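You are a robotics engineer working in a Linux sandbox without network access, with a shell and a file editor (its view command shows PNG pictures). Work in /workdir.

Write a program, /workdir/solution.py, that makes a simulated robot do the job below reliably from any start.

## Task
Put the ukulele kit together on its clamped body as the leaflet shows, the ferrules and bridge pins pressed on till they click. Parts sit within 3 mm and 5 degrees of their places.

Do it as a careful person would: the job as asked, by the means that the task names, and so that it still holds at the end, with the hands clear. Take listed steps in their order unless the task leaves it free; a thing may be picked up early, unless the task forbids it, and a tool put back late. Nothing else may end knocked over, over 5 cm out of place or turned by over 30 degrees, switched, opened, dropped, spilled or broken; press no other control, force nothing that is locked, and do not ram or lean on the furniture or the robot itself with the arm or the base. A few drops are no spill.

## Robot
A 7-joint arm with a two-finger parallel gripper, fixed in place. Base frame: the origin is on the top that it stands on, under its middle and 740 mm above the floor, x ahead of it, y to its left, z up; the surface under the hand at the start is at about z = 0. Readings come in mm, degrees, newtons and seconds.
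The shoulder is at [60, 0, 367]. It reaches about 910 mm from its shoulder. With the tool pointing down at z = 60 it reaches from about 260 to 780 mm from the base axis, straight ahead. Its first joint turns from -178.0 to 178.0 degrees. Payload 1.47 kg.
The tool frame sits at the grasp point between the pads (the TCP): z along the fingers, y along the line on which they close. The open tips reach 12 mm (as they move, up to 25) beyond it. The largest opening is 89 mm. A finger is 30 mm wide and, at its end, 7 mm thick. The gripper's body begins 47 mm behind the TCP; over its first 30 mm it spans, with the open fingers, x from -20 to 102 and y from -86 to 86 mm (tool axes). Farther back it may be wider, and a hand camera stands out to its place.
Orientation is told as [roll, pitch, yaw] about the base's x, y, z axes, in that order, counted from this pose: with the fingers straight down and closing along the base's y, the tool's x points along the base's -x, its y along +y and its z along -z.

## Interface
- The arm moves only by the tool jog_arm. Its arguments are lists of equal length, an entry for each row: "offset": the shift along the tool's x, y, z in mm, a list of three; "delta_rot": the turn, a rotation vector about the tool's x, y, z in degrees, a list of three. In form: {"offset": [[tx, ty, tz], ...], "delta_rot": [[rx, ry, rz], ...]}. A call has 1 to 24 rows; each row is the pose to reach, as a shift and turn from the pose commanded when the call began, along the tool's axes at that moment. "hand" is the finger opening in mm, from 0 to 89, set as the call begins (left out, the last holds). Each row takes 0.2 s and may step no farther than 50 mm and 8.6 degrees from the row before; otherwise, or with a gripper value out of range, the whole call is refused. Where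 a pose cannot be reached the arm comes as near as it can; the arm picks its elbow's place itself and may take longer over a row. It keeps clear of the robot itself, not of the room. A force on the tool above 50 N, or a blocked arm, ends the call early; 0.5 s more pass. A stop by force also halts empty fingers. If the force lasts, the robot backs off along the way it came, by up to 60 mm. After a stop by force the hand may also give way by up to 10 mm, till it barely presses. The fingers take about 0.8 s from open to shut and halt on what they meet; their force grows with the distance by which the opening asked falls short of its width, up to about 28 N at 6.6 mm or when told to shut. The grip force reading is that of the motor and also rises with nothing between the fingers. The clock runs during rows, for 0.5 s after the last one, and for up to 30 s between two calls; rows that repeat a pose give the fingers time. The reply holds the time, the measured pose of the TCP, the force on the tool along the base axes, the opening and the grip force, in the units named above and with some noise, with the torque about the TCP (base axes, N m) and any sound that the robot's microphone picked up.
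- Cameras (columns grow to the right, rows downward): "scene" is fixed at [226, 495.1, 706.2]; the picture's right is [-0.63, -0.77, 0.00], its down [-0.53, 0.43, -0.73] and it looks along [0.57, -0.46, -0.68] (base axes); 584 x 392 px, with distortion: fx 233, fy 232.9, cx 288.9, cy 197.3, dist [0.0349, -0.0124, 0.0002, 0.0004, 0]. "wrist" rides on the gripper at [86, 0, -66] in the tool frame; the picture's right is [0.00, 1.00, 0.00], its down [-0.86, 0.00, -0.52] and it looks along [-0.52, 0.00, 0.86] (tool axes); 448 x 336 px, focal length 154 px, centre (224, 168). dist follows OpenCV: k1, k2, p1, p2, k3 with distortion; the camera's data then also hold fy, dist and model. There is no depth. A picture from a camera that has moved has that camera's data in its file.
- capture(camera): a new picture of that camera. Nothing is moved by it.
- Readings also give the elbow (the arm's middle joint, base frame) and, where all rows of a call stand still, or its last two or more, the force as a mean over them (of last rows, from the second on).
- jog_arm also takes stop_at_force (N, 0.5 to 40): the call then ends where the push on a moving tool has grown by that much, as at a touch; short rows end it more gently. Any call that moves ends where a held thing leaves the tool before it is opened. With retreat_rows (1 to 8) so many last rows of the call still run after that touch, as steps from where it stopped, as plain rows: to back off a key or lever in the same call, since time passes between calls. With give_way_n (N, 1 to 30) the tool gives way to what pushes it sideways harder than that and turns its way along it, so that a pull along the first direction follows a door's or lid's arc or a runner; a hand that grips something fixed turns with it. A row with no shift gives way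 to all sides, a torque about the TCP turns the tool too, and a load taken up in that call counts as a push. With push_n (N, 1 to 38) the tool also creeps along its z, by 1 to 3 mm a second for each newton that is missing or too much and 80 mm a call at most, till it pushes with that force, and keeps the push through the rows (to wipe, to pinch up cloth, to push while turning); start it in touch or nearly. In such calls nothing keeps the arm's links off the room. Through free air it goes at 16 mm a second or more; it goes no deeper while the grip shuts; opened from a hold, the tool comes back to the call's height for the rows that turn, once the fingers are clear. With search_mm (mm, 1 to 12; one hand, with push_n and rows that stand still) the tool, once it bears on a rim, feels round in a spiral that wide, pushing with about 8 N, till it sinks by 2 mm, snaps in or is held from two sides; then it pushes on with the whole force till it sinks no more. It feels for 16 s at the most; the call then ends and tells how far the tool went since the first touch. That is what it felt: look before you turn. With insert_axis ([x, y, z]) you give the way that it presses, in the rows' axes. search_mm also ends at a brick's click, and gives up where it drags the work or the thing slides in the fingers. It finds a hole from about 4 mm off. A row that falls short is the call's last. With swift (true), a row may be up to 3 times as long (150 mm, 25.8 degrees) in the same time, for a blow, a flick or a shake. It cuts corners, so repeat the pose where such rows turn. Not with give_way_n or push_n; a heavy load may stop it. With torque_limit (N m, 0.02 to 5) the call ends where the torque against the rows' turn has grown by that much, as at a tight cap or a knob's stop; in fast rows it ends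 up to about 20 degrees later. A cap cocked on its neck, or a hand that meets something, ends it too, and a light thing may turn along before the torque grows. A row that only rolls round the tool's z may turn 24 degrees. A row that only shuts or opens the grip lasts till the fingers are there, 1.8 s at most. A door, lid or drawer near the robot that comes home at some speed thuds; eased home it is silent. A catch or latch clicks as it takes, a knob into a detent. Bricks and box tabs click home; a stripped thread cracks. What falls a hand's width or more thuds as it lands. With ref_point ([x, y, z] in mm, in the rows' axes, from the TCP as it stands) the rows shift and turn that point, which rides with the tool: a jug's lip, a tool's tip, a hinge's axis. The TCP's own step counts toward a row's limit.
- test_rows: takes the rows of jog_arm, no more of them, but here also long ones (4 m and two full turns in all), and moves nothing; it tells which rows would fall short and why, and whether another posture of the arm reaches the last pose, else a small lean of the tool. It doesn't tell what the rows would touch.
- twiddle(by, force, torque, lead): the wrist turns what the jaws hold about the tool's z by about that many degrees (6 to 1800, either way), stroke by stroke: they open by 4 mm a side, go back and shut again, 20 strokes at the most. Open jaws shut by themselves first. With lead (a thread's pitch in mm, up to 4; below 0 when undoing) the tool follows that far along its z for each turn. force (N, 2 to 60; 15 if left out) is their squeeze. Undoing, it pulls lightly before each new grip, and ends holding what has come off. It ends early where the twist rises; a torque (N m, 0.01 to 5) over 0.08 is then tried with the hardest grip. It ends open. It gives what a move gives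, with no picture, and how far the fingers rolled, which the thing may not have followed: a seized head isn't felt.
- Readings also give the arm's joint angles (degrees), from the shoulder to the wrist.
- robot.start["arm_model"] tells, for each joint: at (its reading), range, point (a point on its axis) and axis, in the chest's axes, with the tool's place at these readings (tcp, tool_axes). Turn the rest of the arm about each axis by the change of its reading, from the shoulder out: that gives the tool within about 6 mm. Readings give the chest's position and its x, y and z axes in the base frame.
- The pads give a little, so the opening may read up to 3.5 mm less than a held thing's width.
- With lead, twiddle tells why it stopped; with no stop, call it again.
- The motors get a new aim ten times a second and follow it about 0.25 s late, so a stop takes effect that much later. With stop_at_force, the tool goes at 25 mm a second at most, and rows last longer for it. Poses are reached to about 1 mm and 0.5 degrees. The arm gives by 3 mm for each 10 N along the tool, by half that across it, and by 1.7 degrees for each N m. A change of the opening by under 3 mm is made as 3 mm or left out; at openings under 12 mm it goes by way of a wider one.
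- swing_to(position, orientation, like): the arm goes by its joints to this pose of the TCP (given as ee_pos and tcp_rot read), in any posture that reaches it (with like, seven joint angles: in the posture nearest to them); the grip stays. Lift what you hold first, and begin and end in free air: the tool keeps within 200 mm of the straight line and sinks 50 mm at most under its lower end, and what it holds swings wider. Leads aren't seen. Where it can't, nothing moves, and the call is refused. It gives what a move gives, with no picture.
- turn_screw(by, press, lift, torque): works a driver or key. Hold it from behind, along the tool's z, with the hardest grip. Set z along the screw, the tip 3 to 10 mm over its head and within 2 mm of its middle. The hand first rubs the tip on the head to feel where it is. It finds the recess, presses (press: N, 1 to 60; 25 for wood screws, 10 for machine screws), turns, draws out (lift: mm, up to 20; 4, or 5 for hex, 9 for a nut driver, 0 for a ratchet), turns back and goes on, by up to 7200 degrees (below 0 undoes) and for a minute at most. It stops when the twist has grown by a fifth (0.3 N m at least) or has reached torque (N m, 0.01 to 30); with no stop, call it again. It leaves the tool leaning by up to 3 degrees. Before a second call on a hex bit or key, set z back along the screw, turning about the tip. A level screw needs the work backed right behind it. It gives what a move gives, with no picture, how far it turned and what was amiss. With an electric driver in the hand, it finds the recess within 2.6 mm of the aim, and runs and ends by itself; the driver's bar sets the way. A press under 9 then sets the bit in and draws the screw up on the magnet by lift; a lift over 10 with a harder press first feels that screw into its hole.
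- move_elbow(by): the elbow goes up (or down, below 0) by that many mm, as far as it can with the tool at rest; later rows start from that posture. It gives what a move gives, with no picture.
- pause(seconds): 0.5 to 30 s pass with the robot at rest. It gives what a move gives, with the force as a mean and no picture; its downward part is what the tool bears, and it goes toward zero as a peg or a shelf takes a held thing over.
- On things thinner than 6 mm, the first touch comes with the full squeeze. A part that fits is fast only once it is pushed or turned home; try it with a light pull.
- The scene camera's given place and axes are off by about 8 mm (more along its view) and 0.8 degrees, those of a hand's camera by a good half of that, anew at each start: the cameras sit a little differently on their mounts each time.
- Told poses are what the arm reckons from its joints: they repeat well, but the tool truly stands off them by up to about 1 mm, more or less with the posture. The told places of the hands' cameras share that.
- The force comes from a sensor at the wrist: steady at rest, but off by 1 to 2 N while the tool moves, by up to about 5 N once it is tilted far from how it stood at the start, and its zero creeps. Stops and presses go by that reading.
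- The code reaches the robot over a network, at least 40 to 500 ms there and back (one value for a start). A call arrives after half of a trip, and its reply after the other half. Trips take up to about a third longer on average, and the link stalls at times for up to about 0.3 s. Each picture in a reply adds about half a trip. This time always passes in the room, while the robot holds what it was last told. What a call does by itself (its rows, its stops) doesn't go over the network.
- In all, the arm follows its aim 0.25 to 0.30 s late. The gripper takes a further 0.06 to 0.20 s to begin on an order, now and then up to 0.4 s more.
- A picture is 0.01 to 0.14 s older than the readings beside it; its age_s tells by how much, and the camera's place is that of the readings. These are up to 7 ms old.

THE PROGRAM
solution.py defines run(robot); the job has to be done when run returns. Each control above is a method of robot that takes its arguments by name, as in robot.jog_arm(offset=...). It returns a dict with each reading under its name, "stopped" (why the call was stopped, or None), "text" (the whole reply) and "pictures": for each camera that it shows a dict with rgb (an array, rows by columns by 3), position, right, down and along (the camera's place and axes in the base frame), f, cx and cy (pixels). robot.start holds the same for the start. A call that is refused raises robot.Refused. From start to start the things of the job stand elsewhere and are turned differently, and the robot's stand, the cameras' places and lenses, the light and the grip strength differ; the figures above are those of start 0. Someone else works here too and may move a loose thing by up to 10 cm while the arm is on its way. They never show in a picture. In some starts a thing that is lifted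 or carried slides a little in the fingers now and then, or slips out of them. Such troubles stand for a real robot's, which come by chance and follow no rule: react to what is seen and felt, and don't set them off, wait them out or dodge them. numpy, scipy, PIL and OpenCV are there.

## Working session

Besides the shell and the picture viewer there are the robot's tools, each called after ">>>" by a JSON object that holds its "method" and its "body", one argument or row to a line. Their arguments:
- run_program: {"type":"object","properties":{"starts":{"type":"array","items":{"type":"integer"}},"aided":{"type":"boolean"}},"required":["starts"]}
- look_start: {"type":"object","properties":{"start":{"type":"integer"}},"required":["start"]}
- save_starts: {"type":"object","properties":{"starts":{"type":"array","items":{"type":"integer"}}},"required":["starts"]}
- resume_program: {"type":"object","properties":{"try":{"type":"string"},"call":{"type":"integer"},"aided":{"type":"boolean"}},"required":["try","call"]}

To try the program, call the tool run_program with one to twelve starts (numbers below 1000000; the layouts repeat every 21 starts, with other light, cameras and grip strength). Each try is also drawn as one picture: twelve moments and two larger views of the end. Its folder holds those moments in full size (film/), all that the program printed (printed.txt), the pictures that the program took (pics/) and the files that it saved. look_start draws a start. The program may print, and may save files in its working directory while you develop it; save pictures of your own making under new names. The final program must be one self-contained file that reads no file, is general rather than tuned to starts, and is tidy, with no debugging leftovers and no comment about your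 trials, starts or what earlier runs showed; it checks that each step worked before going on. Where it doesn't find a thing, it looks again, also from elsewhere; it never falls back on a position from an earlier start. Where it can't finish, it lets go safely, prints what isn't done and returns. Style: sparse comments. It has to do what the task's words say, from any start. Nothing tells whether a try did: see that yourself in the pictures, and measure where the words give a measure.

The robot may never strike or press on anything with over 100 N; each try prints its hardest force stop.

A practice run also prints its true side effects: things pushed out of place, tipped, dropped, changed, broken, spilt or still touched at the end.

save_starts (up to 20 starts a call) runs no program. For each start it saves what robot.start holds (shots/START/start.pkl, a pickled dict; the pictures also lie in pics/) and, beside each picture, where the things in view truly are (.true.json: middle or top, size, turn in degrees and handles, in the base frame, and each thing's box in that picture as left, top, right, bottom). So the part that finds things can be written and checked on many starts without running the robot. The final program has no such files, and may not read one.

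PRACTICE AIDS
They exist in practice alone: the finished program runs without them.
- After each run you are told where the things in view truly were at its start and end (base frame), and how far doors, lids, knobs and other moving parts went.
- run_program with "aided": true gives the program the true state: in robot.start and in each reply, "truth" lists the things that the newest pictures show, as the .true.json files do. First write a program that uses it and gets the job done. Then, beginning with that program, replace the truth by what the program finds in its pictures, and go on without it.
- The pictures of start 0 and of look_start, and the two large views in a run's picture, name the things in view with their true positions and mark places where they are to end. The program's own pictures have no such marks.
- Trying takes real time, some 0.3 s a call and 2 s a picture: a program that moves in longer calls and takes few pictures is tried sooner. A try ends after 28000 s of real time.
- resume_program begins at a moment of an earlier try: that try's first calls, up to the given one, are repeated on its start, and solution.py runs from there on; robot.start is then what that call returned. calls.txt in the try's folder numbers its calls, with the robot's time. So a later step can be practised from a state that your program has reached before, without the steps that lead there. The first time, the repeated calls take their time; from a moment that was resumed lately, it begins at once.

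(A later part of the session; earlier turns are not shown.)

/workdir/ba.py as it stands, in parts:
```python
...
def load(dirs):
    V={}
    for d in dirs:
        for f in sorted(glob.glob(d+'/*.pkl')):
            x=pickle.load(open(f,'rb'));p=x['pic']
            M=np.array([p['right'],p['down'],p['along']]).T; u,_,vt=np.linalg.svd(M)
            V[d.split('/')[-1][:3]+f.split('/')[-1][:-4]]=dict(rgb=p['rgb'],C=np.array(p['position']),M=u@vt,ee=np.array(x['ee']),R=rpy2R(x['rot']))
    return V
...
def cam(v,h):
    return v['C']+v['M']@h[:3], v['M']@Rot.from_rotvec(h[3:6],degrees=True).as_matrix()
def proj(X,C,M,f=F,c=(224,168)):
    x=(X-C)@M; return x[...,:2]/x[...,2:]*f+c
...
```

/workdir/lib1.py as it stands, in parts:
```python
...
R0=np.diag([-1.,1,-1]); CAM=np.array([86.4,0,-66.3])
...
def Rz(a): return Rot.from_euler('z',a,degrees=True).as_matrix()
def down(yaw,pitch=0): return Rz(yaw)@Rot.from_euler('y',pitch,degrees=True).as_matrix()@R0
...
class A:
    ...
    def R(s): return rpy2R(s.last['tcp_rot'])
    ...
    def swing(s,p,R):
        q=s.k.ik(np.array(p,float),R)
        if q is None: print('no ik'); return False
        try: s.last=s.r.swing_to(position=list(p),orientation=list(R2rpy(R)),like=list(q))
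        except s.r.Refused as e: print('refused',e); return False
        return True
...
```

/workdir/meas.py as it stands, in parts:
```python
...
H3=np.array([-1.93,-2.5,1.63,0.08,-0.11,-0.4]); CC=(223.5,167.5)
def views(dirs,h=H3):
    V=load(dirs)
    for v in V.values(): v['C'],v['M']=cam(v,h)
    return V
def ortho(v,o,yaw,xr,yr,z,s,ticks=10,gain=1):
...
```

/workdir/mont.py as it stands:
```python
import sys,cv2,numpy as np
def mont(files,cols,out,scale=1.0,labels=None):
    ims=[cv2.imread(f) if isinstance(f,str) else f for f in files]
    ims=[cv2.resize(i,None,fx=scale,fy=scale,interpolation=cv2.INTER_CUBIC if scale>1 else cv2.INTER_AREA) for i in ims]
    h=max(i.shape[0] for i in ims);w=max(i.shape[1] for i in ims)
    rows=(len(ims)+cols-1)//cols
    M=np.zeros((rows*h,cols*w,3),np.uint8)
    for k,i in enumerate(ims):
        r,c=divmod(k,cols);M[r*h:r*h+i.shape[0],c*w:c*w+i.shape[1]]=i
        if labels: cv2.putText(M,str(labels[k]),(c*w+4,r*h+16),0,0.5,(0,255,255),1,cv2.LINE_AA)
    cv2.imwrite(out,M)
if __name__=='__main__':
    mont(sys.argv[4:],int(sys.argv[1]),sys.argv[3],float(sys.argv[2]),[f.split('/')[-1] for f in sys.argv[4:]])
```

View /workdir/v/a.png

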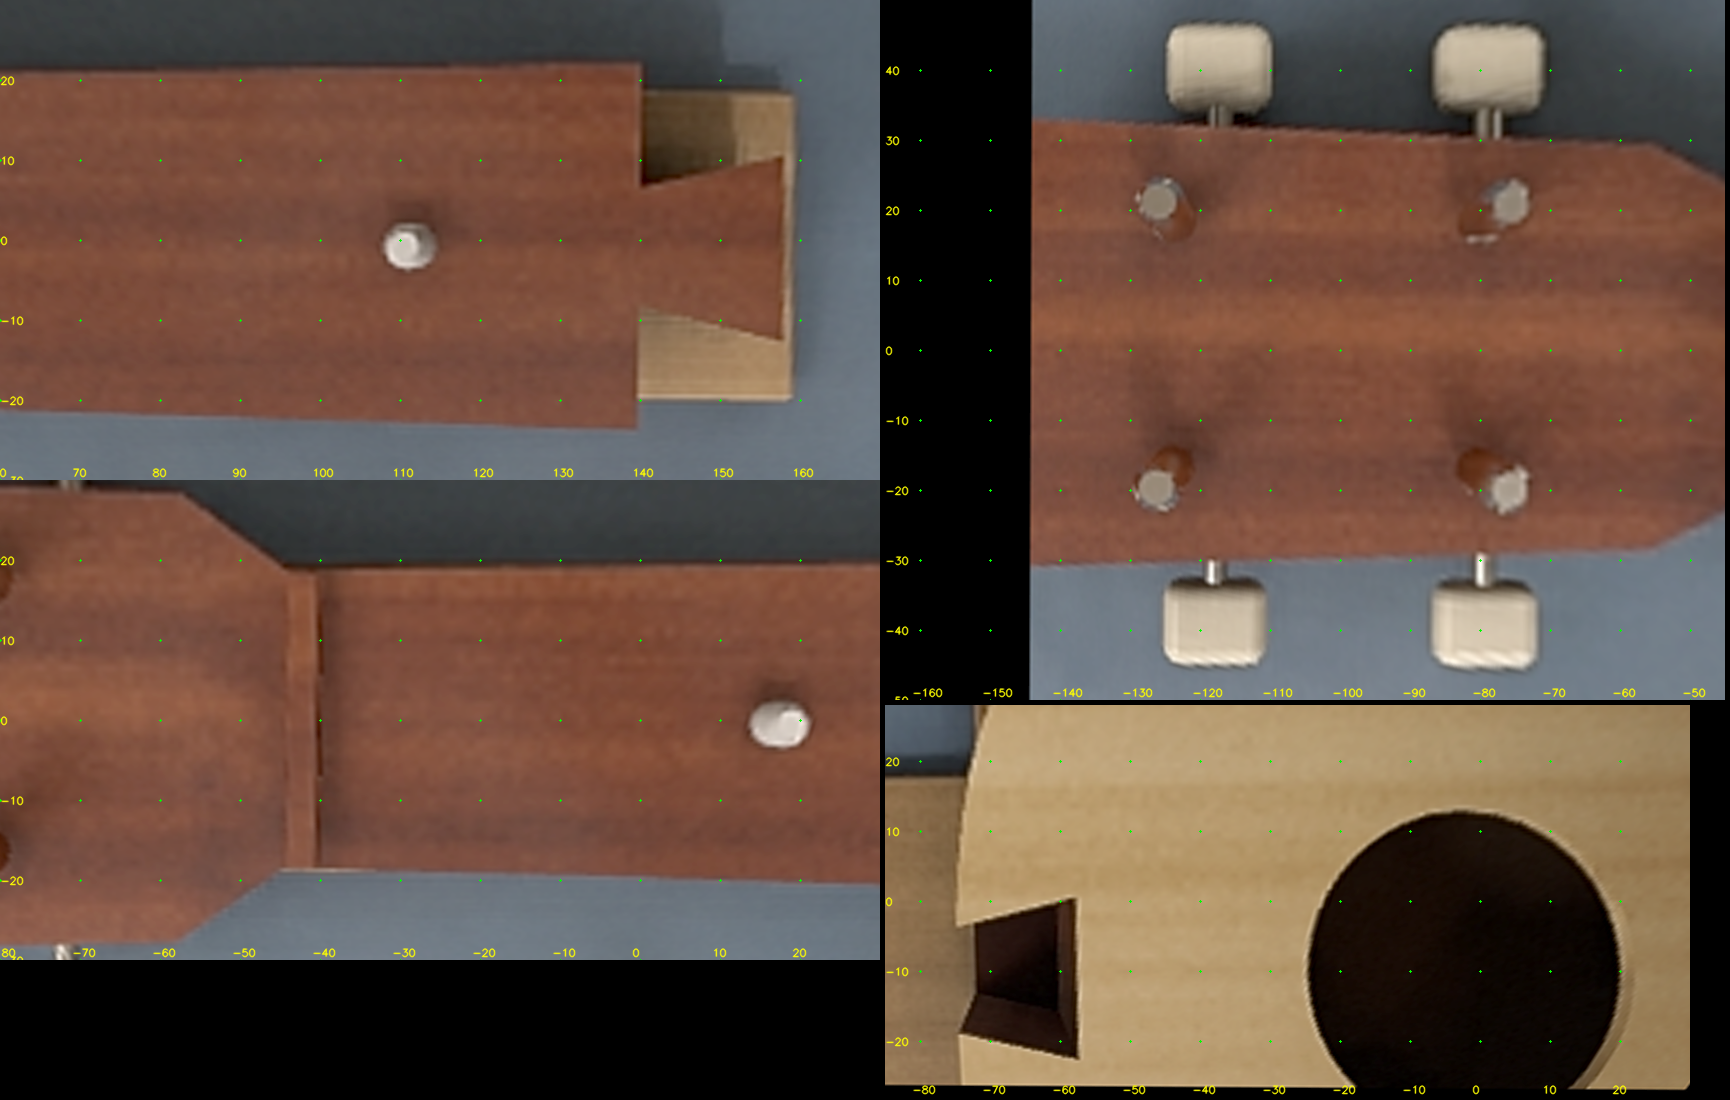

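```bash
cd /workdir; cat > off.py <<'E'
"""offline parametric edge fit"""
from meas import *
from scipy.interpolate import CubicSpline
from scipy.ndimage import gaussian_filter1d
ANY,DARK,LIGHT,TAB=0,1,2,3
CUE=np.array([[0,0,0],[1,1,1],[-1,-1,-1],[1,0,-1.]])
def seg(a,b,n,cue=ANY,wall=1,trim=0.06):
    a=np.array(a,float);b=np.array(b,float);t=np.linspace(trim,1-trim,n)[:,None]; T=(b-a)/np.linalg.norm(b-a)
    O=np.cross(T,[0,0,1.]); O/=np.linalg.norm(O)
    return np.c_[a+(b-a)*t,np.tile(T,(n,1)),np.tile(O,(n,1)),np.full(n,cue),np.full(n,wall)]
def poly(pts,z,ns,cue=ANY,wall=1,trim=0.1):
    pts=[(*p,z) for p in pts]; return np.concatenate([seg(a,b,n,cue,wall,trim) for a,b,n in zip(pts,pts[1:]+pts[:1],ns) if n])
def mirror(E):
    M=E.copy(); M[:,[1,4,7]]*=-1; return np.r_[E,M]
def circ(c,r,z,n,cue=ANY,wall=0,hole=False):
    a=np.arange(n)*2*np.pi/n;O=np.c_[np.cos(a),np.sin(a),0*a]
    return np.c_[O*r+[c[0],c[1],z],-O[:,1],O[:,0],0*a,O*(-1 if hole else 1),np.full(n,cue),np.full(n,wall)]
def rect(x0,x1,y0,y1,z,ns,cue=ANY,wall=1,hole=False,trim=.12):
    p=[(x0,y0),(x1,y0),(x1,y1),(x0,y1)]; E=poly(p,z,[ns[0],ns[1]]*2,cue,wall,trim)
    if hole: E[:,6:9]*=-1
    return E
def fingers(v):
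    if 'mask' not in v:
        m=np.zeros((336,448),np.uint8)
        for s in (1,-1): cv2.fillPoly(m,[np.array([(224+s*x,y) for x,y in [(64,192),(95,192),(135,255),(224,300),(224,336),(0,336),(0,275),(60,275),(48,225)]],np.int32)],1)
        v['mask']=m
    return v['mask']
def measure(v,C,M,X,T,O,cue,wall,reach,gam=1):
    uv=proj(X,C,M,F,CC); t=proj(X+T*.1,C,M,F,CC)-uv; t/=np.linalg.norm(t,axis=1)[:,None]
    n=np.c_[-t[:,1],t[:,0]]; n*=np.sign(((proj(X+O*.1,C,M,F,CC)-uv)*n).sum(1))[:,None]
    d=C-X; d/=np.linalg.norm(d,axis=1)[:,None]
    ok=((X-C)@M[:,2]>20)&(uv[:,0]>5)&(uv[:,0]<442)&(uv[:,1]>5)&(uv[:,1]<330)&~((wall>0)&((d*O).sum(1)>0.0))
    iu=np.clip(uv.round().astype(int),0,[447,335]); ok&=fingers(v)[iu[:,1],iu[:,0]]==0
    s=np.arange(-reach-2,reach+2.01,.25)
    G=(uv[:,None,None]+n[:,None,None]*s[None,:,None,None]+t[:,None,None]*np.array([-.7,0,.7])[None,None,:,None]).astype(np.float32)
    img=(255*(v['rgb']/255.)**gam).astype(np.float32)
    S=cv2.remap(img,G[...,0].reshape(len(X),-1),G[...,1].reshape(len(X),-1),cv2.INTER_CUBIC,borderMode=cv2.BORDER_REPLICATE).reshape(len(X),len(s),3,3).mean(2)
    D=-gaussian_filter1d(S,2.4,axis=1,order=1)*4
    mag=np.linalg.norm(D,axis=2); sg=(D*CUE[cue.astype(int)][:,None]).sum(2)>=0
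    pk=np.zeros_like(sg); pk[:,1:-1]=(mag[:,1:-1]>=mag[:,2:])&(mag[:,1:-1]>mag[:,:-2])
    sc=mag*sg*pk*(np.abs(s)<=reach)*np.exp(-.5*(s/reach*1.3)**2)
    k=np.clip(sc.argmax(1),1,len(s)-2);i=np.arange(len(X)); a,b,c=mag[i,k-1],mag[i,k],mag[i,k+1]
    off=s[k]+.25*.5*(a-c)/np.minimum(a-2*b+c,-1e-6); ok&=sc[i,k]>4*(1 if gam==1 else .4)
    return ok,uv+n*off[:,None],n,np.sign(D[i,k].sum(1)),b
def fit(vs,build,par,free,h,hfree=False,reaches=(6,4,3,2,1.5,1.5),gam=1,sv=(0.25,0.08),draw=None,bias=True):
    par=dict(par); par.setdefault('bias',0.); free=list(free)+(['bias'] if bias else []); h=np.array(h,float); dv=np.zeros((len(vs),6))
    def world(p):
        E=build(p); R=Rz(p['yaw']); return E[:,:3]@R.T+[p['x'],p['y'],p['z']],E[:,3:6]@R.T,E[:,6:9]@R.T,E[:,9],E[:,10]
    for reach in reaches:
        X,T,O,cue,wall=world(par); dX=[(world({**par,k:par[k]+.01})[0]-X)/.01 for k in free]
        J=[];r=[];obs=[];nf=len(free)
        for j,v in enumerate(vs):
            C,M=cam(v,h+dv[j]); ok,q,n,sg,mag=measure(v,C,M,X,T,O,cue,wall,reach,gam); obs.append((ok,q,C,M))
            x=(X-C)@M; g=np.c_[n*F/x[:,2:],-(n*x[:,:2]).sum(1)*F/x[:,2]**2]; gw=g@M.T
            Jv=np.zeros((len(X),nf+6+6*len(vs))); Jv[:,:nf]=np.stack([(gw*d).sum(1) for d in dX],1)
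            if bias: Jv[:,nf-1]=sg
            Jc=np.c_[-g,-np.radians(np.cross(x,g))]; Jv[:,nf:nf+6]=Jc*hfree; Jv[:,nf+6+6*j:nf+12+6*j]=Jc
            J.append(Jv[ok]); r.append((((q-proj(X,C,M,F,CC))*n).sum(1)-sg*par['bias'])[ok])
        J=np.concatenate(J);r=np.concatenate(r); svv=np.repeat(sv,3)
        pr=np.r_[np.full(nf,1/5.),np.repeat([1/4.,1/.5],3),np.tile(1/svv,len(vs))]**2; cur=np.r_[np.zeros(nf),h*hfree,dv.ravel()]; d=np.zeros(J.shape[1])
        for c in (reach,reach/2,reach/4,reach/4,reach/5):
            w=1/(1+((r-J@d)/c)**2)/.4**2; A_=(J.T*w)@J+np.diag(pr); d=np.linalg.solve(A_,(J.T*w)@r-pr*cur)
        for k,x in zip(free,d): par[k]+=x
        h+=d[nf:nf+6]; dv+=d[nf+6:].reshape(-1,6)
    sd=np.sqrt(np.diag(np.linalg.inv(A_)))
    print('n',len(r),'med',round(np.median(np.abs(r-J@d)),3),' '.join(f'{k}={par[k]:.2f}'+(f'(+-{s:.1f})' if s>.25 else '') for k,s in zip(free,sd)))
    if hfree: print('h',h,sd[nf:nf+6])
    print('view dev rms',np.sqrt((dv**2).mean(0)))
    if draw:
        X=world(par)[0]; ims=[]
        for v,(ok,q,C,M) in zip(vs,obs):
            uv=proj(X,C,M,F,CC); im=cv2.resize((255*(v['rgb'][:,:,::-1]/255.)**.7).astype(np.uint8),None,fx=3,fy=3,interpolation=cv2.INTER_CUBIC)
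            for u,o in zip(uv,ok):
                if np.abs(u).max()<1e3: cv2.circle(im,tuple(((u+.5)*3-.5).round().astype(int)),1,(0,255,0) if o else (255,0,255),-1)
            c=((uv[ok].mean(0) if ok.any() else np.array([224,168]))*3).astype(int); c=np.clip(c,[290,200],[1344-290,1008-200]); ims.append(im[c[1]-200:c[1]+200,c[0]-290:c[0]+290])
        mont([ims[i] for i in draw],3,'v/a.png')
    return par,h
ANG=np.radians([0,8,16,25,33,41,50,60,72,85,100,115,128,138,146,153,160,167,174,180])
def body(p):
    sp=CubicSpline(ANG,[p[f'r{i}'] for i in range(len(ANG))],bc_type='clamped'); a=np.radians(np.arange(1,174,1.5)); r=sp(a);dr=sp(a,1)
    P=np.c_[47+r*np.cos(a),r*np.sin(a),0*a]; T=np.c_[dr*np.cos(a)-r*np.sin(a),dr*np.sin(a)+r*np.cos(a),0*a]; T/=np.linalg.norm(T,axis=1)[:,None]
    E=np.c_[P,T,np.cross(T,[0,0,1]),0*a+DARK,0*a]
    return np.r_[mirror(np.r_[E,seg((p['mx0'],p['mw0'],0),(p['mx1'],p['mw1'],0),6,DARK,0,.15)]),seg((p['mx1'],9,0),(p['mx1'],-9,0),8,DARK,0),circ((0,0),p['hole'],0,40,DARK,0,True)]
E
cat > f1.py <<'E'
from off import *
half=np.array([(-73,0),(-73,15),(-69,37),(-58,55),(-35,64),(-15,60),(5,54),(20,53),(40,59),(60,71),(85,83),(108,86),(135,79),(155,60),(164,35),(167,0)])[::-1]-[47,0]
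r=np.interp(ANG,np.arctan2(half[:,1],half[:,0]),np.hypot(*half.T))
p=dict(x=280,y=50,z=65,yaw=-90,mx0=-72.5,mw0=7.8,mx1=-55.5,mw1=11.6,hole=22.5,**{f'r{i}':x for i,x in enumerate(r)})
V=load(['runs/004_start3','runs/005_start3','runs/006_start18'])
fr=[k for k in p if k!='mx0']
vs=[V[k] for k in V if k[:3]!='006' and k[3:] in 'jig2 jig3 body_0 body_1 body_2 body_7 mort_0 mort_1 mort_2 mort_3 dow_0 dow_1 dow_2 dow_3'.split()]
p,h=fit(vs,body,p,fr,H3,False,(8,6,4,3,2,1.5,1.5))
p,h=fit(vs,body,p,['x','y','z','yaw'],H3,True,(2,1.5,1.5))
fit(vs,body,p,['x','y','z','yaw'],H3,True,(2,1.5,1.5),gam=2.2)
vs=[V[k] for k in V if k[:3]=='006' and k[3:].split('_')[0] in ('body','mort','dow')]
p.update(x=302.5,y=-92.5,yaw=225)
p,h=fit(vs,body,p,['x','y','z','yaw'],[1.39,2.17,-1.31,0.06,-0.18,0.16],True,(10,8,6,4,3,2,1.5,1.5))
p,h=fit(vs,body,p,fr,h,True,(2,1.5,1.5))
fit(vs,body,p,['x','y','z','yaw'],h,True,(2,1.5,1.5),gam=2.2)
pickle.dump((p,h),open('body18.pkl','wb'))
E
python3 f1.py
```

```text
n 3060 med 0.093 x=279.89 y=48.60 z=65.85 yaw=-89.95 mw0=7.56 mx1=-55.05 mw1=11.42 hole=22.85 r0=117.64 r1=118.33 r2=120.00 r3=121.88 r4=121.63 r5=118.16 r6=110.03 r7=97.65 r8=79.71 r9=64.02 r10=55.57 r11=56.79 r12=68.32 r13=91.89 r14=109.07 r15=117.18 r16=119.97 r17=120.14 r18=119.32 r19=118.63(+-0.8) bias=0.37
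view dev rms [0.14 0.14 0.17 0.04 0.04 0.04]
n 3060 med 0.093 x=279.90 y=48.56 z=66.10(+-0.3) yaw=-89.91 bias=0.37
h [-1.97 -2.33  1.43  0.07 -0.11 -0.45] [0.15 0.22 0.3  0.03 0.04 0.05]
view dev rms [0.14 0.13 0.17 0.04 0.04 0.04]
n 3065 med 0.089 x=279.89 y=48.52 z=66.16(+-0.3) yaw=-89.91 bias=0.14
h [-1.98 -2.29  1.54  0.11 -0.12 -0.44] [0.15 0.22 0.3  0.03 0.04 0.05]
view dev rms [0.15 0.13 0.15 0.05 0.03 0.04]
n 2781 med 0.111 x=302.82 y=-93.09 z=64.93(+-0.6) yaw=225.06 bias=0.23
h [ 1.07  1.13 -0.26 -0.05 -0.03  0.05] [0.1  0.37 0.45 0.03 0.04 0.04]
view dev rms [0.1  0.23 0.18 0.06 0.03 0.05]
n 2767 med 0.108 x=302.80 y=-93.10 z=64.88(+-0.6) yaw=225.06 mw0=7.44 mx1=-55.06 mw1=11.46 hole=22.89 r0=117.45 r1=118.26 r2=119.88 r3=121.86 r4=121.46 r5=118.13 r6=110.04 r7=97.72 r8=79.74 r9=64.02 r10=55.61 r11=56.88 r12=68.29 r13=91.83 r14=109.07 r15=117.22 r16=120.01 r17=120.16 r18=119.35 r19=118.84(+-0.6) bias=0.23
h [ 1.06  1.12 -0.22 -0.04 -0.03  0.05] [0.1  0.4  0.52 0.03 0.04 0.04]
view dev rms [0.09 0.23 0.17 0.06 0.03 0.05]
n 2771 med 0.1 x=302.76 y=-93.14 z=65.64(+-0.6) yaw=225.07 bias=0.09
h [ 1.06  1.43 -0.77 -0.05 -0.03  0.05] [0.1  0.36 0.45 0.03 0.04 0.04]
view dev rms [0.08 0.11 0.17 0.04 0.03 0.04]
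```

```bash
cd /workdir
cat > f2.py <<'E'
from off import *
V=load(['runs/004_start3','runs/005_start3','runs/006_start18']); H18=[1.06,1.43,-0.77,-0.05,-0.03,0.05]
sel=lambda run,*n:[V[k] for k in V if k[:3] in run and k[3:].startswith(n)]
p,_=pickle.load(open('body18.pkl','rb'))
def body2(p): return np.r_[body(p),circ((p['dx'],p['dy']),p['dr'],p['dz'],12,ANY),circ((p['dx'],-p['dy']),p['dr'],p['dz'],12,ANY)]
p,h=fit(sel(('006',),'body','mort','dow'),body,p,[k for k in p if k not in('mx0','bias')],H18,False,(2,1.5,1.5),gam=2.2)
pickle.dump((p,h),open('body18.pkl','wb'))
def neck(p):
    o=[(p['hx3'],p['hw3']),(p['hx2'],p['hw2']),(p['hx1'],p['hw1']),(p['hx0'],p['hw0'])]
    hz=p['hz']
    E=[seg((0,p['w0'],0),(-178,p['w1'],0),50),seg((0,9,0),(0,p['w0'],0),5,wall=0),seg((p['tx'],p['tw1'],p['tz']),(0,p['tw0'],p['tz']),6,trim=.15),seg((p['tx'],0,p['tz']),(p['tx'],10,p['tz']),5)]
    E+=[seg((*b,hz),(*a,hz),n,trim=.12) for a,b,n in zip(o,o[1:],(5,24,5))]+[seg((p['hx3'],p['hw3'],hz),(p['hx3'],0,hz),8)]
    for x in (p['px0'],p['px1']): E.append(circ((x,p['py']),p['pr'],p['pz'],12,DARK))
    E=mirror(np.concatenate(E))
    return np.r_[E,circ((p['d0'],0),p['dr'],0,12,DARK,1),circ((p['d1'],0),p['dr'],0,12,DARK,1)]
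R=Rz(-132)
o=np.array([654,97,0])+R@[139.8,-.6,0]
p=dict(x=o[0],y=o[1],z=40,yaw=-132.3,w0=22.7,w1=18.4,tx=17.8,tz=0,tw0=7.5,tw1=11.5,hz=0,hx0=-184.5,hw0=18.6,hx1=-197,hw1=28.3,hx2=-288,hw2=31,hx3=-296.5,hw3=22,px0=-220,px1=-261,py=17,pr=2.5,pz=15,d0=-28.5,d1=-123.5,dr=3)
fr=[k for k in p if k not in('hx0',)]
vs=sel(('006',),'heel','mid','head')
p,h=fit(vs,neck,p,fr,H18,False,(6,5,4,3,2,1.5,1.5),gam=2.2,draw=[0,1,3,6,12,13])
o=np.array([365,373,0])+Rz(-89)@[139.8,0,0]
p3=dict(p,x=o[0],y=o[1],yaw=-89)
fit(sel(('004','005'),'heel','mid','head','neck'),neck,p3,fr,H3,False,(6,5,4,3,2,1.5,1.5),gam=2.2)
pickle.dump(p,open('neck18.pkl','wb'))
E
rm v/a.png; python3 f2.py
```

```text
n 2775 med 0.099 x=302.77 y=-93.14 z=65.66 yaw=225.07 mw0=7.42 mx1=-55.02 mw1=11.46 hole=22.90 r0=117.36 r1=118.18 r2=119.87 r3=121.78 r4=121.49 r5=118.09 r6=110.00 r7=97.71 r8=79.77 r9=64.04 r10=55.61 r11=56.86 r12=68.31 r13=91.89 r14=109.08 r15=117.20 r16=119.98 r17=120.13 r18=119.35 r19=118.88(+-0.6) bias=0.10
view dev rms [0.08 0.1  0.17 0.04 0.03 0.04]
n 2360 med 0.119 x=559.70 y=-6.44 z=46.13 yaw=-132.31 w0=21.45 w1=17.35 tx=16.88 tz=0.07 tw0=6.90 tw1=10.92 hz=-7.09 hw0=18.93 hx1=-197.12 hw1=28.00 hx2=-287.25(+-0.3) hw2=30.99 hx3=-296.15 hw3=22.99 px0=-221.50 px1=-263.62 py=17.10 pr=2.09 pz=8.15 d0=-27.18 d1=-124.35 dr=2.29 bias=0.05
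view dev rms [0.12 0.13 0.1  0.02 0.02 0.02]
n 2378 med 0.131 x=366.95 y=233.66 z=46.17 yaw=-88.84 w0=21.49 w1=17.43 tx=17.01 tz=-0.02 tw0=7.02 tw1=11.02 hz=-7.07 hw0=20.30 hx1=-197.34(+-0.3) hw1=28.08 hx2=-287.61(+-0.3) hw2=31.10 hx3=-296.75 hw3=22.95 px0=-221.47 px1=-263.69 py=17.14 pr=2.37 pz=8.19 d0=-26.57 d1=-125.53 dr=2.77 bias=-0.03
view dev rms [0.08 0.26 0.14 0.06 0.03 0.02]
```

View /workdir/v/a.png

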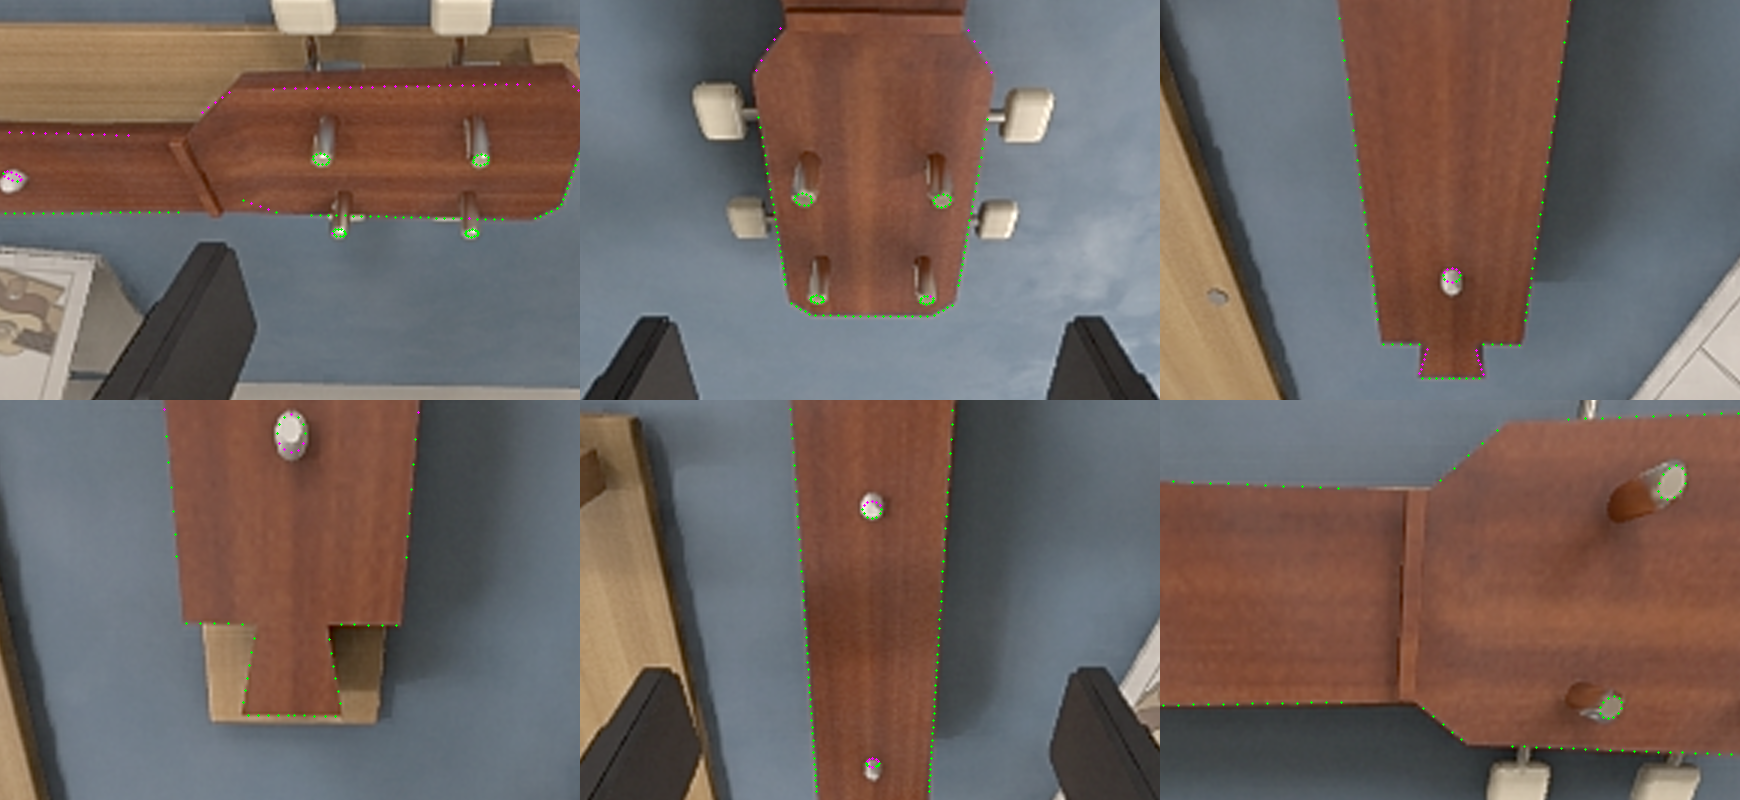

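```bash
cd /workdir
rm v/a.png; python3 - <<'E'
import sys; sys.path.insert(0,'/workdir')
from meas import *
V=views(['runs/006_start18'],np.array([1.06,1.43,-0.77,-0.05,-0.03,0.05])); V.update(views(['runs/004_start3','runs/005_start3']))
M=np.zeros((1150,1760,3),np.uint8)
def put(im,x,y): M[y:y+im.shape[0],x:x+im.shape[1]]=im[:M.shape[0]-y,:M.shape[1]-x]
put(ortho(V['006fb_0'],(306,157),-146,(-110,0),(-26,26),17,8,10,1.7),0,0)
put(ortho(V['006fb_2'],(306,157),-146,(0,110),(-26,26),17,8,10,1.7),880,0)
put(ortho(V['004br'],(51,444),-18+90,(-45,45),(-18,18),9,8,10,2),0,420)
put(ortho(V['006ros_t0'],(613,278),-144,(-30,30),(-30,30),12,7,10,1),0,720)
put(ortho(V['004ros'],(143,438),-57,(-30,30),(-30,30),12,7,10,1),425,720)
put(ortho(V['006pin_t0'],(112,-333),-160+90,(-120,0),(-45,45),22,4,10,1.2),850,420)
put(ortho(V['006fer_t0'],(112,-333),-160+90,(-40,60),(-45,45),22,4,10,1.2),1340,420)
put(ortho(V['006nut_t0'],(112,-333),-160+90,(20,120),(-45,45),22,4,10,1.2),850,785)
put(ortho(V['006dow_t0'],(302.77,-93.14),225.07+90,(-50,50),(-125,-95),66,5,10,1.2),1255,785)
put(ortho(V['006dow_t2'],(302.77,-93.14),225.07+90,(-50,50),(-125,-95),66,5,10,1.2),1255,945)
cv2.imwrite('v/a.png',M)
E
```

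```text
(no output)
```

View /workdir/v/a.png

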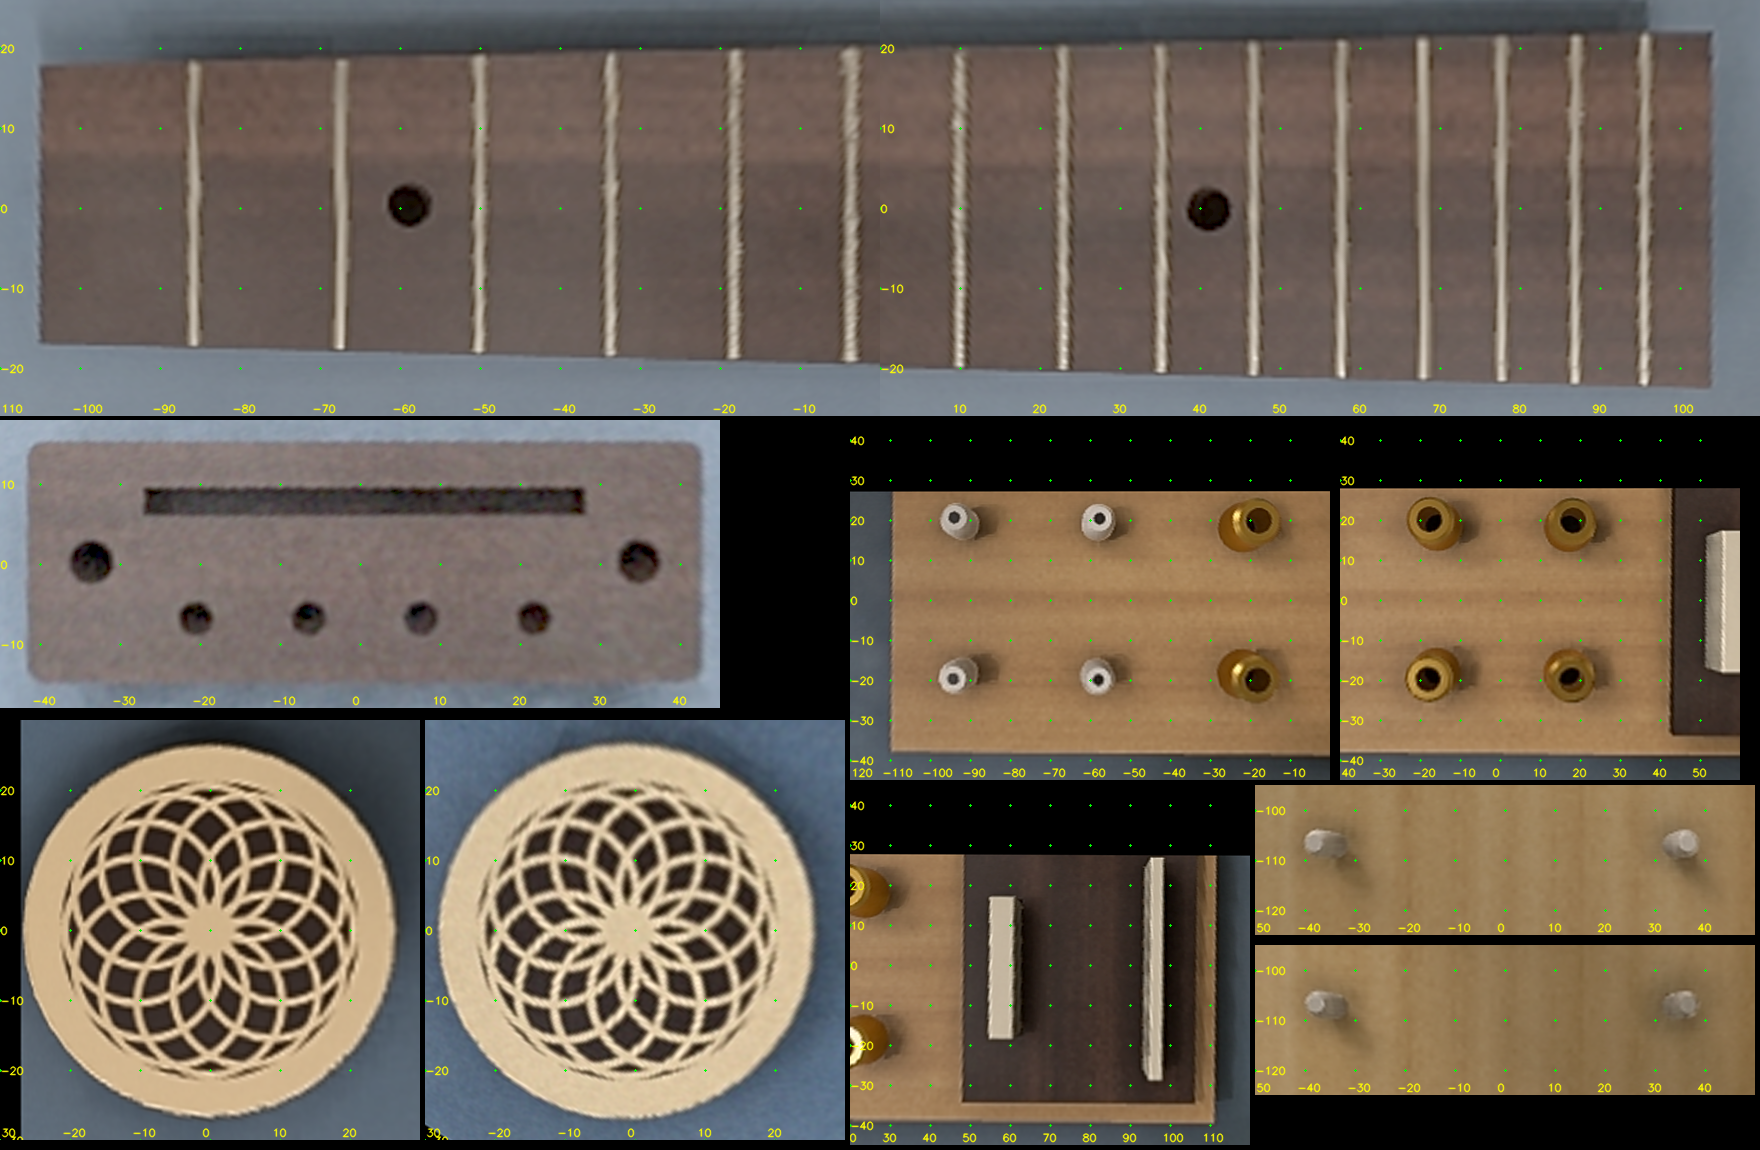

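```bash
cd /workdir; cat > f3.py <<'E'
from off import *
V=load(['runs/004_start3','runs/005_start3','runs/006_start18']); H18=[1.06,1.43,-0.77,-0.05,-0.03,0.05]
sel=lambda run,*n:[V[k] for k in V if k[:3] in run and k[3:].startswith(n)]
K=dict(reaches=(4,3,2,1.5,1.5),gam=2.2)
import off
def fb(p):
    E=mirror(np.r_[seg((104.5,p['w0'],0),(p['x1'],p['w1'],0),60),seg((p['x0'],0,0),(p['x0'],21,0),6),seg((p['x1'],17,0),(p['x1'],0,0),6)])
    return np.r_[E,circ((p['h0'],0),p['r'],0,14,LIGHT,0,True),circ((p['h1'],0),p['r'],0,14,LIGHT,0,True)]*1
def fixcue(f):
    def g(p):
        E=f(p); E[E[:,9]==LIGHT,9]=DARK; return E
    return g
print('fretboard')
p=dict(x=306,y=157,z=17,yaw=-146,x0=104.5,x1=-104.5,w0=22.3,w1=17.5,h0=-59,h1=41,r=2.6)
fit(sel(('006',),'fb'),fixcue(fb),p,[k for k in p if k!='x0'],H18,reaches=(4,3,2,1.5,1.5),gam=1.5)
p.update(x=189,y=250,yaw=-94); fit(sel(('004','005'),'fb'),fixcue(fb),p,[k for k in p if k!='x0'],H3,reaches=(4,3,2,1.5,1.5),gam=1.5)
def br(p):
    E=[rect(-p['a'],p['a'],-p['b'],p['b'],0,(8,20)),rect(p['s0'],p['s1'],-p['sl'],p['sl'],0,(2,16),DARK,0,True)]
    E+=[circ((p['px'],y),p['pr'],0,10,DARK,0,True) for y in (p['p0'],p['p1'],-p['p0'],-p['p1'])]+[circ((p['dx'],y),p['dr'],0,12,DARK,0,True) for y in (p['dy'],-p['dy'])]
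    return np.concatenate(E)
print('bridge')
p=dict(x=51,y=444,z=9,yaw=-18,a=15,b=42,s0=-9.3,s1=-5.7,sl=27.5,px=7,p0=7,p1=21,pr=2,dx=0,dy=34.2,dr=2.6)
fit(sel(('004','005'),'br','ros'),br,p,list(p),H3,reaches=(4,3,2,1.5,1.5),gam=1.5)
p.update(x=506,y=230,yaw=-42);fit(sel(('006',),'br'),br,p,list(p),H18,reaches=(4,3,2,1.5,1.5),gam=1.5)
print('rosette')
def ro(p):
    E=circ((0,0),p['r'],p['z2'],40,DARK,0); E[:,6:9]*=1
    return circ((0,0),p['r'],0,40,DARK,1)
p=dict(x=613,y=278,z=12,yaw=0,r=27,z2=-4);fit(sel(('006',),'ros'),ro,p,['x','y','z','r'],H18,**K)
def ho(p):
    E=[rect(-p['a'],p['a'],-p['b'],p['b'],0,(50,20)),rect(p['i0'],p['i1'],-p['iw'],p['iw'],p['iz'],(14,14),LIGHT,1)]
    E+=[rect(p['n']-p['nt'],p['n']+p['nt'],-p['nl'],p['nl'],p['nz'],(2,10),DARK,1),rect(p['s']-p['st'],p['s']+p['st'],-p['sl'],p['sl'],p['sz'],(1,14),DARK,1)]
    for s in (1,-1):
        E+=[circ((x,s*p['py']),p['pr'],p['pz'],10,DARK,0,True) for x in (p['p0'],p['p1'])]+[circ((x,s*p['fy']),p['fr'],p['fz'],14,DARK,0,True) for x in (p['f0'],p['f1'])]
    return np.concatenate(E)
print('holder')
p=dict(x=112,y=-333,z=15,yaw=-70,a=114,b=42,i0=48,i1=108,iw=35,iz=1,n=58.5,nt=3,nl=17.5,nz=8.5,s=96,st=1.5,sl=27,sz=10,py=20,pr=1.5,pz=8.5,p0=-94,p1=-58,fy=20,fr=3.2,fz=7,f0=-18,f1=18)
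p,_=fit(sel(('006',),'pin','fer','nut'),ho,p,list(p),H18,reaches=(5,4,3,2,1.5,1.5),gam=2.2,draw=[0,3,6,9,12,15])
p.update(x=372,y=-244,yaw=-25);fit(sel(('004','005'),'pin','fer','nut','hold'),ho,p,list(p),H3,**K)
def cyl(c,r,z0,z1,v,p):
    pass
E
rm v/a.png; python3 f3.py | grep -v "view dev"
```

```text
fretboard
n 681 med 0.127 x=306.51 y=156.82 z=16.03 yaw=-146.10 x1=-105.40(+-0.4) w0=22.47 w1=17.63 h0=-58.87(+-0.3) h1=41.31 r=2.61 bias=-0.22
n 786 med 0.116 x=188.55 y=250.42(+-0.3) z=17.20(+-0.3) yaw=-94.22 x1=-104.69(+-0.6) w0=22.33 w1=17.49 h0=-58.38(+-0.4) h1=41.40 r=2.63 bias=-0.10
bridge
n 1244 med 0.063 x=50.17 y=444.13 z=9.64(+-0.4) yaw=-17.94 a=15.14 b=42.24 s0=-9.38 s1=-5.55 sl=27.66 px=7.05 p0=7.00 p1=21.02 pr=2.21 dx=0.04 dy=34.01 dr=2.78 bias=0.22
n 648 med 0.066 x=505.77 y=230.17 z=9.09 yaw=-41.64 a=14.97 b=41.93 s0=-9.28 s1=-5.61 sl=27.45 px=6.99 p0=6.98 p1=20.96 pr=2.18 dx=0.00 dy=33.92 dr=2.76 bias=0.01
rosette
n 178 med 0.08 x=613.03 y=278.15 z=11.22(+-0.3) r=26.68 bias=0.10(+-0.3)
holder
n 3593 med 0.096 x=111.92 y=-333.20 z=12.53 yaw=-70.45 a=113.98 b=41.92 i0=45.61 i1=108.22 iw=36.26 iz=3.11 n=57.80 nt=2.81 nl=17.33 nz=10.55 s=95.80 st=1.30 sl=26.80 sz=12.05 py=19.98 pr=1.59 pz=10.37 p0=-93.99 p1=-58.04 fy=19.98 fr=3.31 fz=9.37 f0=-18.07 f1=17.88 bias=0.27
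n 3235 med 0.084 x=372.03 y=-243.09 z=13.09 yaw=-24.69 a=114.04 b=42.02 i0=46.10 i1=107.94 iw=35.94 iz=3.51 n=58.00 nt=2.92 nl=17.44 nz=10.19 s=95.87(+-3.5) st=1.38(+-3.5) sl=26.79 sz=11.98 py=20.01 pr=1.47 pz=10.17 p0=-94.03 p1=-58.02 fy=20.02 fr=3.21 fz=8.96 f0=-18.01 f1=18.01 bias=0.09(+-5.0) bias=0.09
```

```bash
cd /workdir
cat lib1.py > solution.py; cat >> solution.py <<'E'
def run(robot):
    a=A(robot); np.set_printoptions(suppress=True,precision=2,linewidth=200)
    p=np.array([330,-560,150.]);R=down(90); a.swing(p,R)
    def show(nm,rs):
        X=np.array([np.r_[r['ee_pos'],r['tcp_rot']] for r in rs]); print(nm,'mean',X.mean(0)-np.r_[p,0,0,90],'sd',X.std(0))
    show('swing',[a.last])
    show('pause',[robot.pause(seconds=.5) for _ in range(10)])
    Z=[0,0,0]
    show('zero',[robot.jog_arm(offset=[Z],delta_rot=[Z]) for _ in range(10)])
    show('zero3',[robot.jog_arm(offset=[Z]*3,delta_rot=[Z]*3) for _ in range(10)])
    for d in (0.2,1,10):
        rs=[];rp=[]
        for k in range(8):
            robot.jog_arm(offset=[[0,0,-d]],delta_rot=[Z]); rs.append(robot.jog_arm(offset=[[0,0,d]],delta_rot=[Z])); rp.append(robot.pause(seconds=.5))
        show(f'updown{d}',rs); show('  then pause',rp)
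    print([robot.jog_arm(offset=[[0,.2,0]],delta_rot=[Z])['ee_pos'][0] for k in range(12)])
    show('stopf',[robot.jog_arm(offset=[[0,0,s]],delta_rot=[Z],stop_at_force=5) for s in (-5,5)*6][1::2])
    print(np.array([robot.capture(camera='wrist')['pictures']['wrist']['position'] for k in range(4)]))
    a.last=robot.pause(seconds=.5)
    a.swing([330,0,200],down(90))
    for x in (260,230,200,172):
      for yaw,pitch,roll in ((90,0,0),(180,0,0),(180,-15,0),(180,-30,0),(90,0,-15),(90,0,-30),(10,0,0),(10,15,0),(10,30,0)):
        Rt=Rz(yaw)@Rot.from_euler('xy',[roll,pitch],degrees=True).as_matrix()@R0
        d=a.R.T@(np.array([x,0,28])-a.p); rv=Rot.from_matrix(a.R.T@Rt).as_rotvec(degrees=True)
        t=robot.test_rows(offset=[list(d)],delta_rot=[list(rv)])['text']
        print(x,yaw,pitch,roll,np.round(Rt[:,2],1),t)
E
```

```text
(no output)
```

>>> {"method": "run_program", "body": {
  "starts": [13]
}}

```text
start 13: the program ran to its end; ended at 175 s after 169 calls; force stops 0; side effects: none; picture: runs/007_start13/film.png
truly, at the start (base frame, mm): ukulele neck middle [383.0, -38.0, 31.0], turned -94.0 degrees; fretboard middle [97.0, -241.0, 15.0], turned -88.0 degrees; bridge middle [172.0, -10.0, 5.0], turned -21.0 degrees; carved rosette middle [248.0, 72.0, 6.0], turned -95.0 degrees; bone nut middle [294.0, -665.0, 18.0], turned 9.0 degrees; bone saddle middle [332.0, -659.0, 19.0], turned 9.0 degrees; brass ferrule middle [216.0, -658.0, 18.0], turned -81.0 degrees; brass ferrule middle [222.0, -697.0, 18.0], turned -81.0 degrees; brass ferrule middle [251.0, -652.0, 18.0], turned -81.0 degrees; brass ferrule middle [258.0, -691.0, 18.0], turned -81.0 degrees; leaflet middle [572.0, -270.0, 133.0], turned -94.0 degrees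; neck rest middle [383.0, -40.0, 14.0], turned -94.0 degrees
truly, at the end (base frame, mm): ukulele neck middle [383.0, -38.0, 31.0], turned -94.0 degrees; fretboard middle [97.0, -241.0, 15.0], turned -88.0 degrees; bridge middle [172.0, -10.0, 5.0], turned -21.0 degrees; carved rosette middle [248.0, 72.0, 6.0], turned -95.0 degrees; bone nut middle [294.0, -665.0, 18.0], turned 9.0 degrees; bone saddle middle [332.0, -659.0, 19.0], turned 9.0 degrees; brass ferrule middle [216.0, -658.0, 18.0], turned -81.0 degrees; brass ferrule middle [222.0, -697.0, 18.0], turned -81.0 degrees; brass ferrule middle [251.0, -652.0, 18.0], turned -81.0 degrees; brass ferrule middle [258.0, -691.0, 18.0], turned -81.0 degrees; neck rest middle [383.0, -40.0, 14.0], turned -94.0 degrees; leaflet middle [572.0, -270.0, 133.0], turned -94.0 degrees
 by 140.0 mm and 19.0 degrees; no clear posture reaches the last pose from here)
200 10 0 0 [ 0.  0. -1.] would fall short: row 1 (row 1: the arm would meet the robot's body; short by 77.0 mm and 28.0 degrees; no clear posture reaches the last pose from here; it does with the tool turned by [-5.0, 30.0, 0.0] degrees about the base axes)
200 10 15 0 [-0.3 -0.  -1. ] would fall short: row 1 (row 1: the arm would meet the robot's body; short by 31.0 mm and 12.0 degrees; no clear posture reaches the last pose from here; it does with the tool turned by [-3.0, 15.0, 0.0] degrees about the base axes)
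200 10 30 0 [-0.5 -0.1 -0.9] every row is in reach
172 90 0 0 [ 0.  0. -1.] would fall short: row 1 (row 1: the arm would meet the robot's body; short by 82.0 mm and 0.0 degrees; no clear posture reaches the last pose from here)
172 180 0 0 [ 0.  0. -1.] would fall short: row 1 (row 1: the arm would meet the robot's body; short by 43.0 mm and 17.0 degrees; no clear posture reaches the last pose from here; it does with the tool turned by [-21.0, 21.0, 0.0] degrees about the base axes)
172 180 -15 0 [-0.3  0.  -1. ] would fall short: row 1 (row 1: the arm would meet the robot's body; short by 6.0 mm and 2.0 degrees; no clear posture reaches the last pose from here; it does with the tool turned by [-10.0, 11.0, 3.0] degrees about the base axes)
172 180 -30 0 [-0.5  0.  -0.9] every row is in reach
172 90 0 -15 [ 0.3 -0.  -1. ] would fall short: row 1 (row 1: joint 4 at its end (1 is at the shoulder); short by 140.0 mm and 9.0 degrees; no clear posture reaches the last pose from here)
172 90 0 -30 [ 0.5 -0.  -0.9] would fall short: row 1 (row 1: joint 4 at its end (1 is at the shoulder); short by 163.0 mm and 21.0 degrees; no clear posture reaches the last pose from here)
172 10 0 0 [ 0.  0. -1.] would fall short: row 1 (row 1: joint 4, 7 at its end (1 is at the shoulder); short by 105.0 mm and 36.0 degrees; no clear posture reaches the last pose from here)
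172 10 15 0 [-0.3 -0.  -1. ] would fall short: row 1 (row 1: the arm would meet the robot's body; short by 54.0 mm and 19.0 degrees; no clear posture reaches the last pose from here; it does with the tool turned by [-5.0, 30.0, 0.0] degrees about the base axes)
172 10 30 0 [-0.5 -0.1 -0.9] would fall short: row 1 (row 1: the arm would meet the robot's body; short by 34.0 mm and 12.0 degrees; no clear posture reaches the last pose from here; it does with the tool turned by [-3.0, 15.0, 0.0] degrees about the base axes)
```

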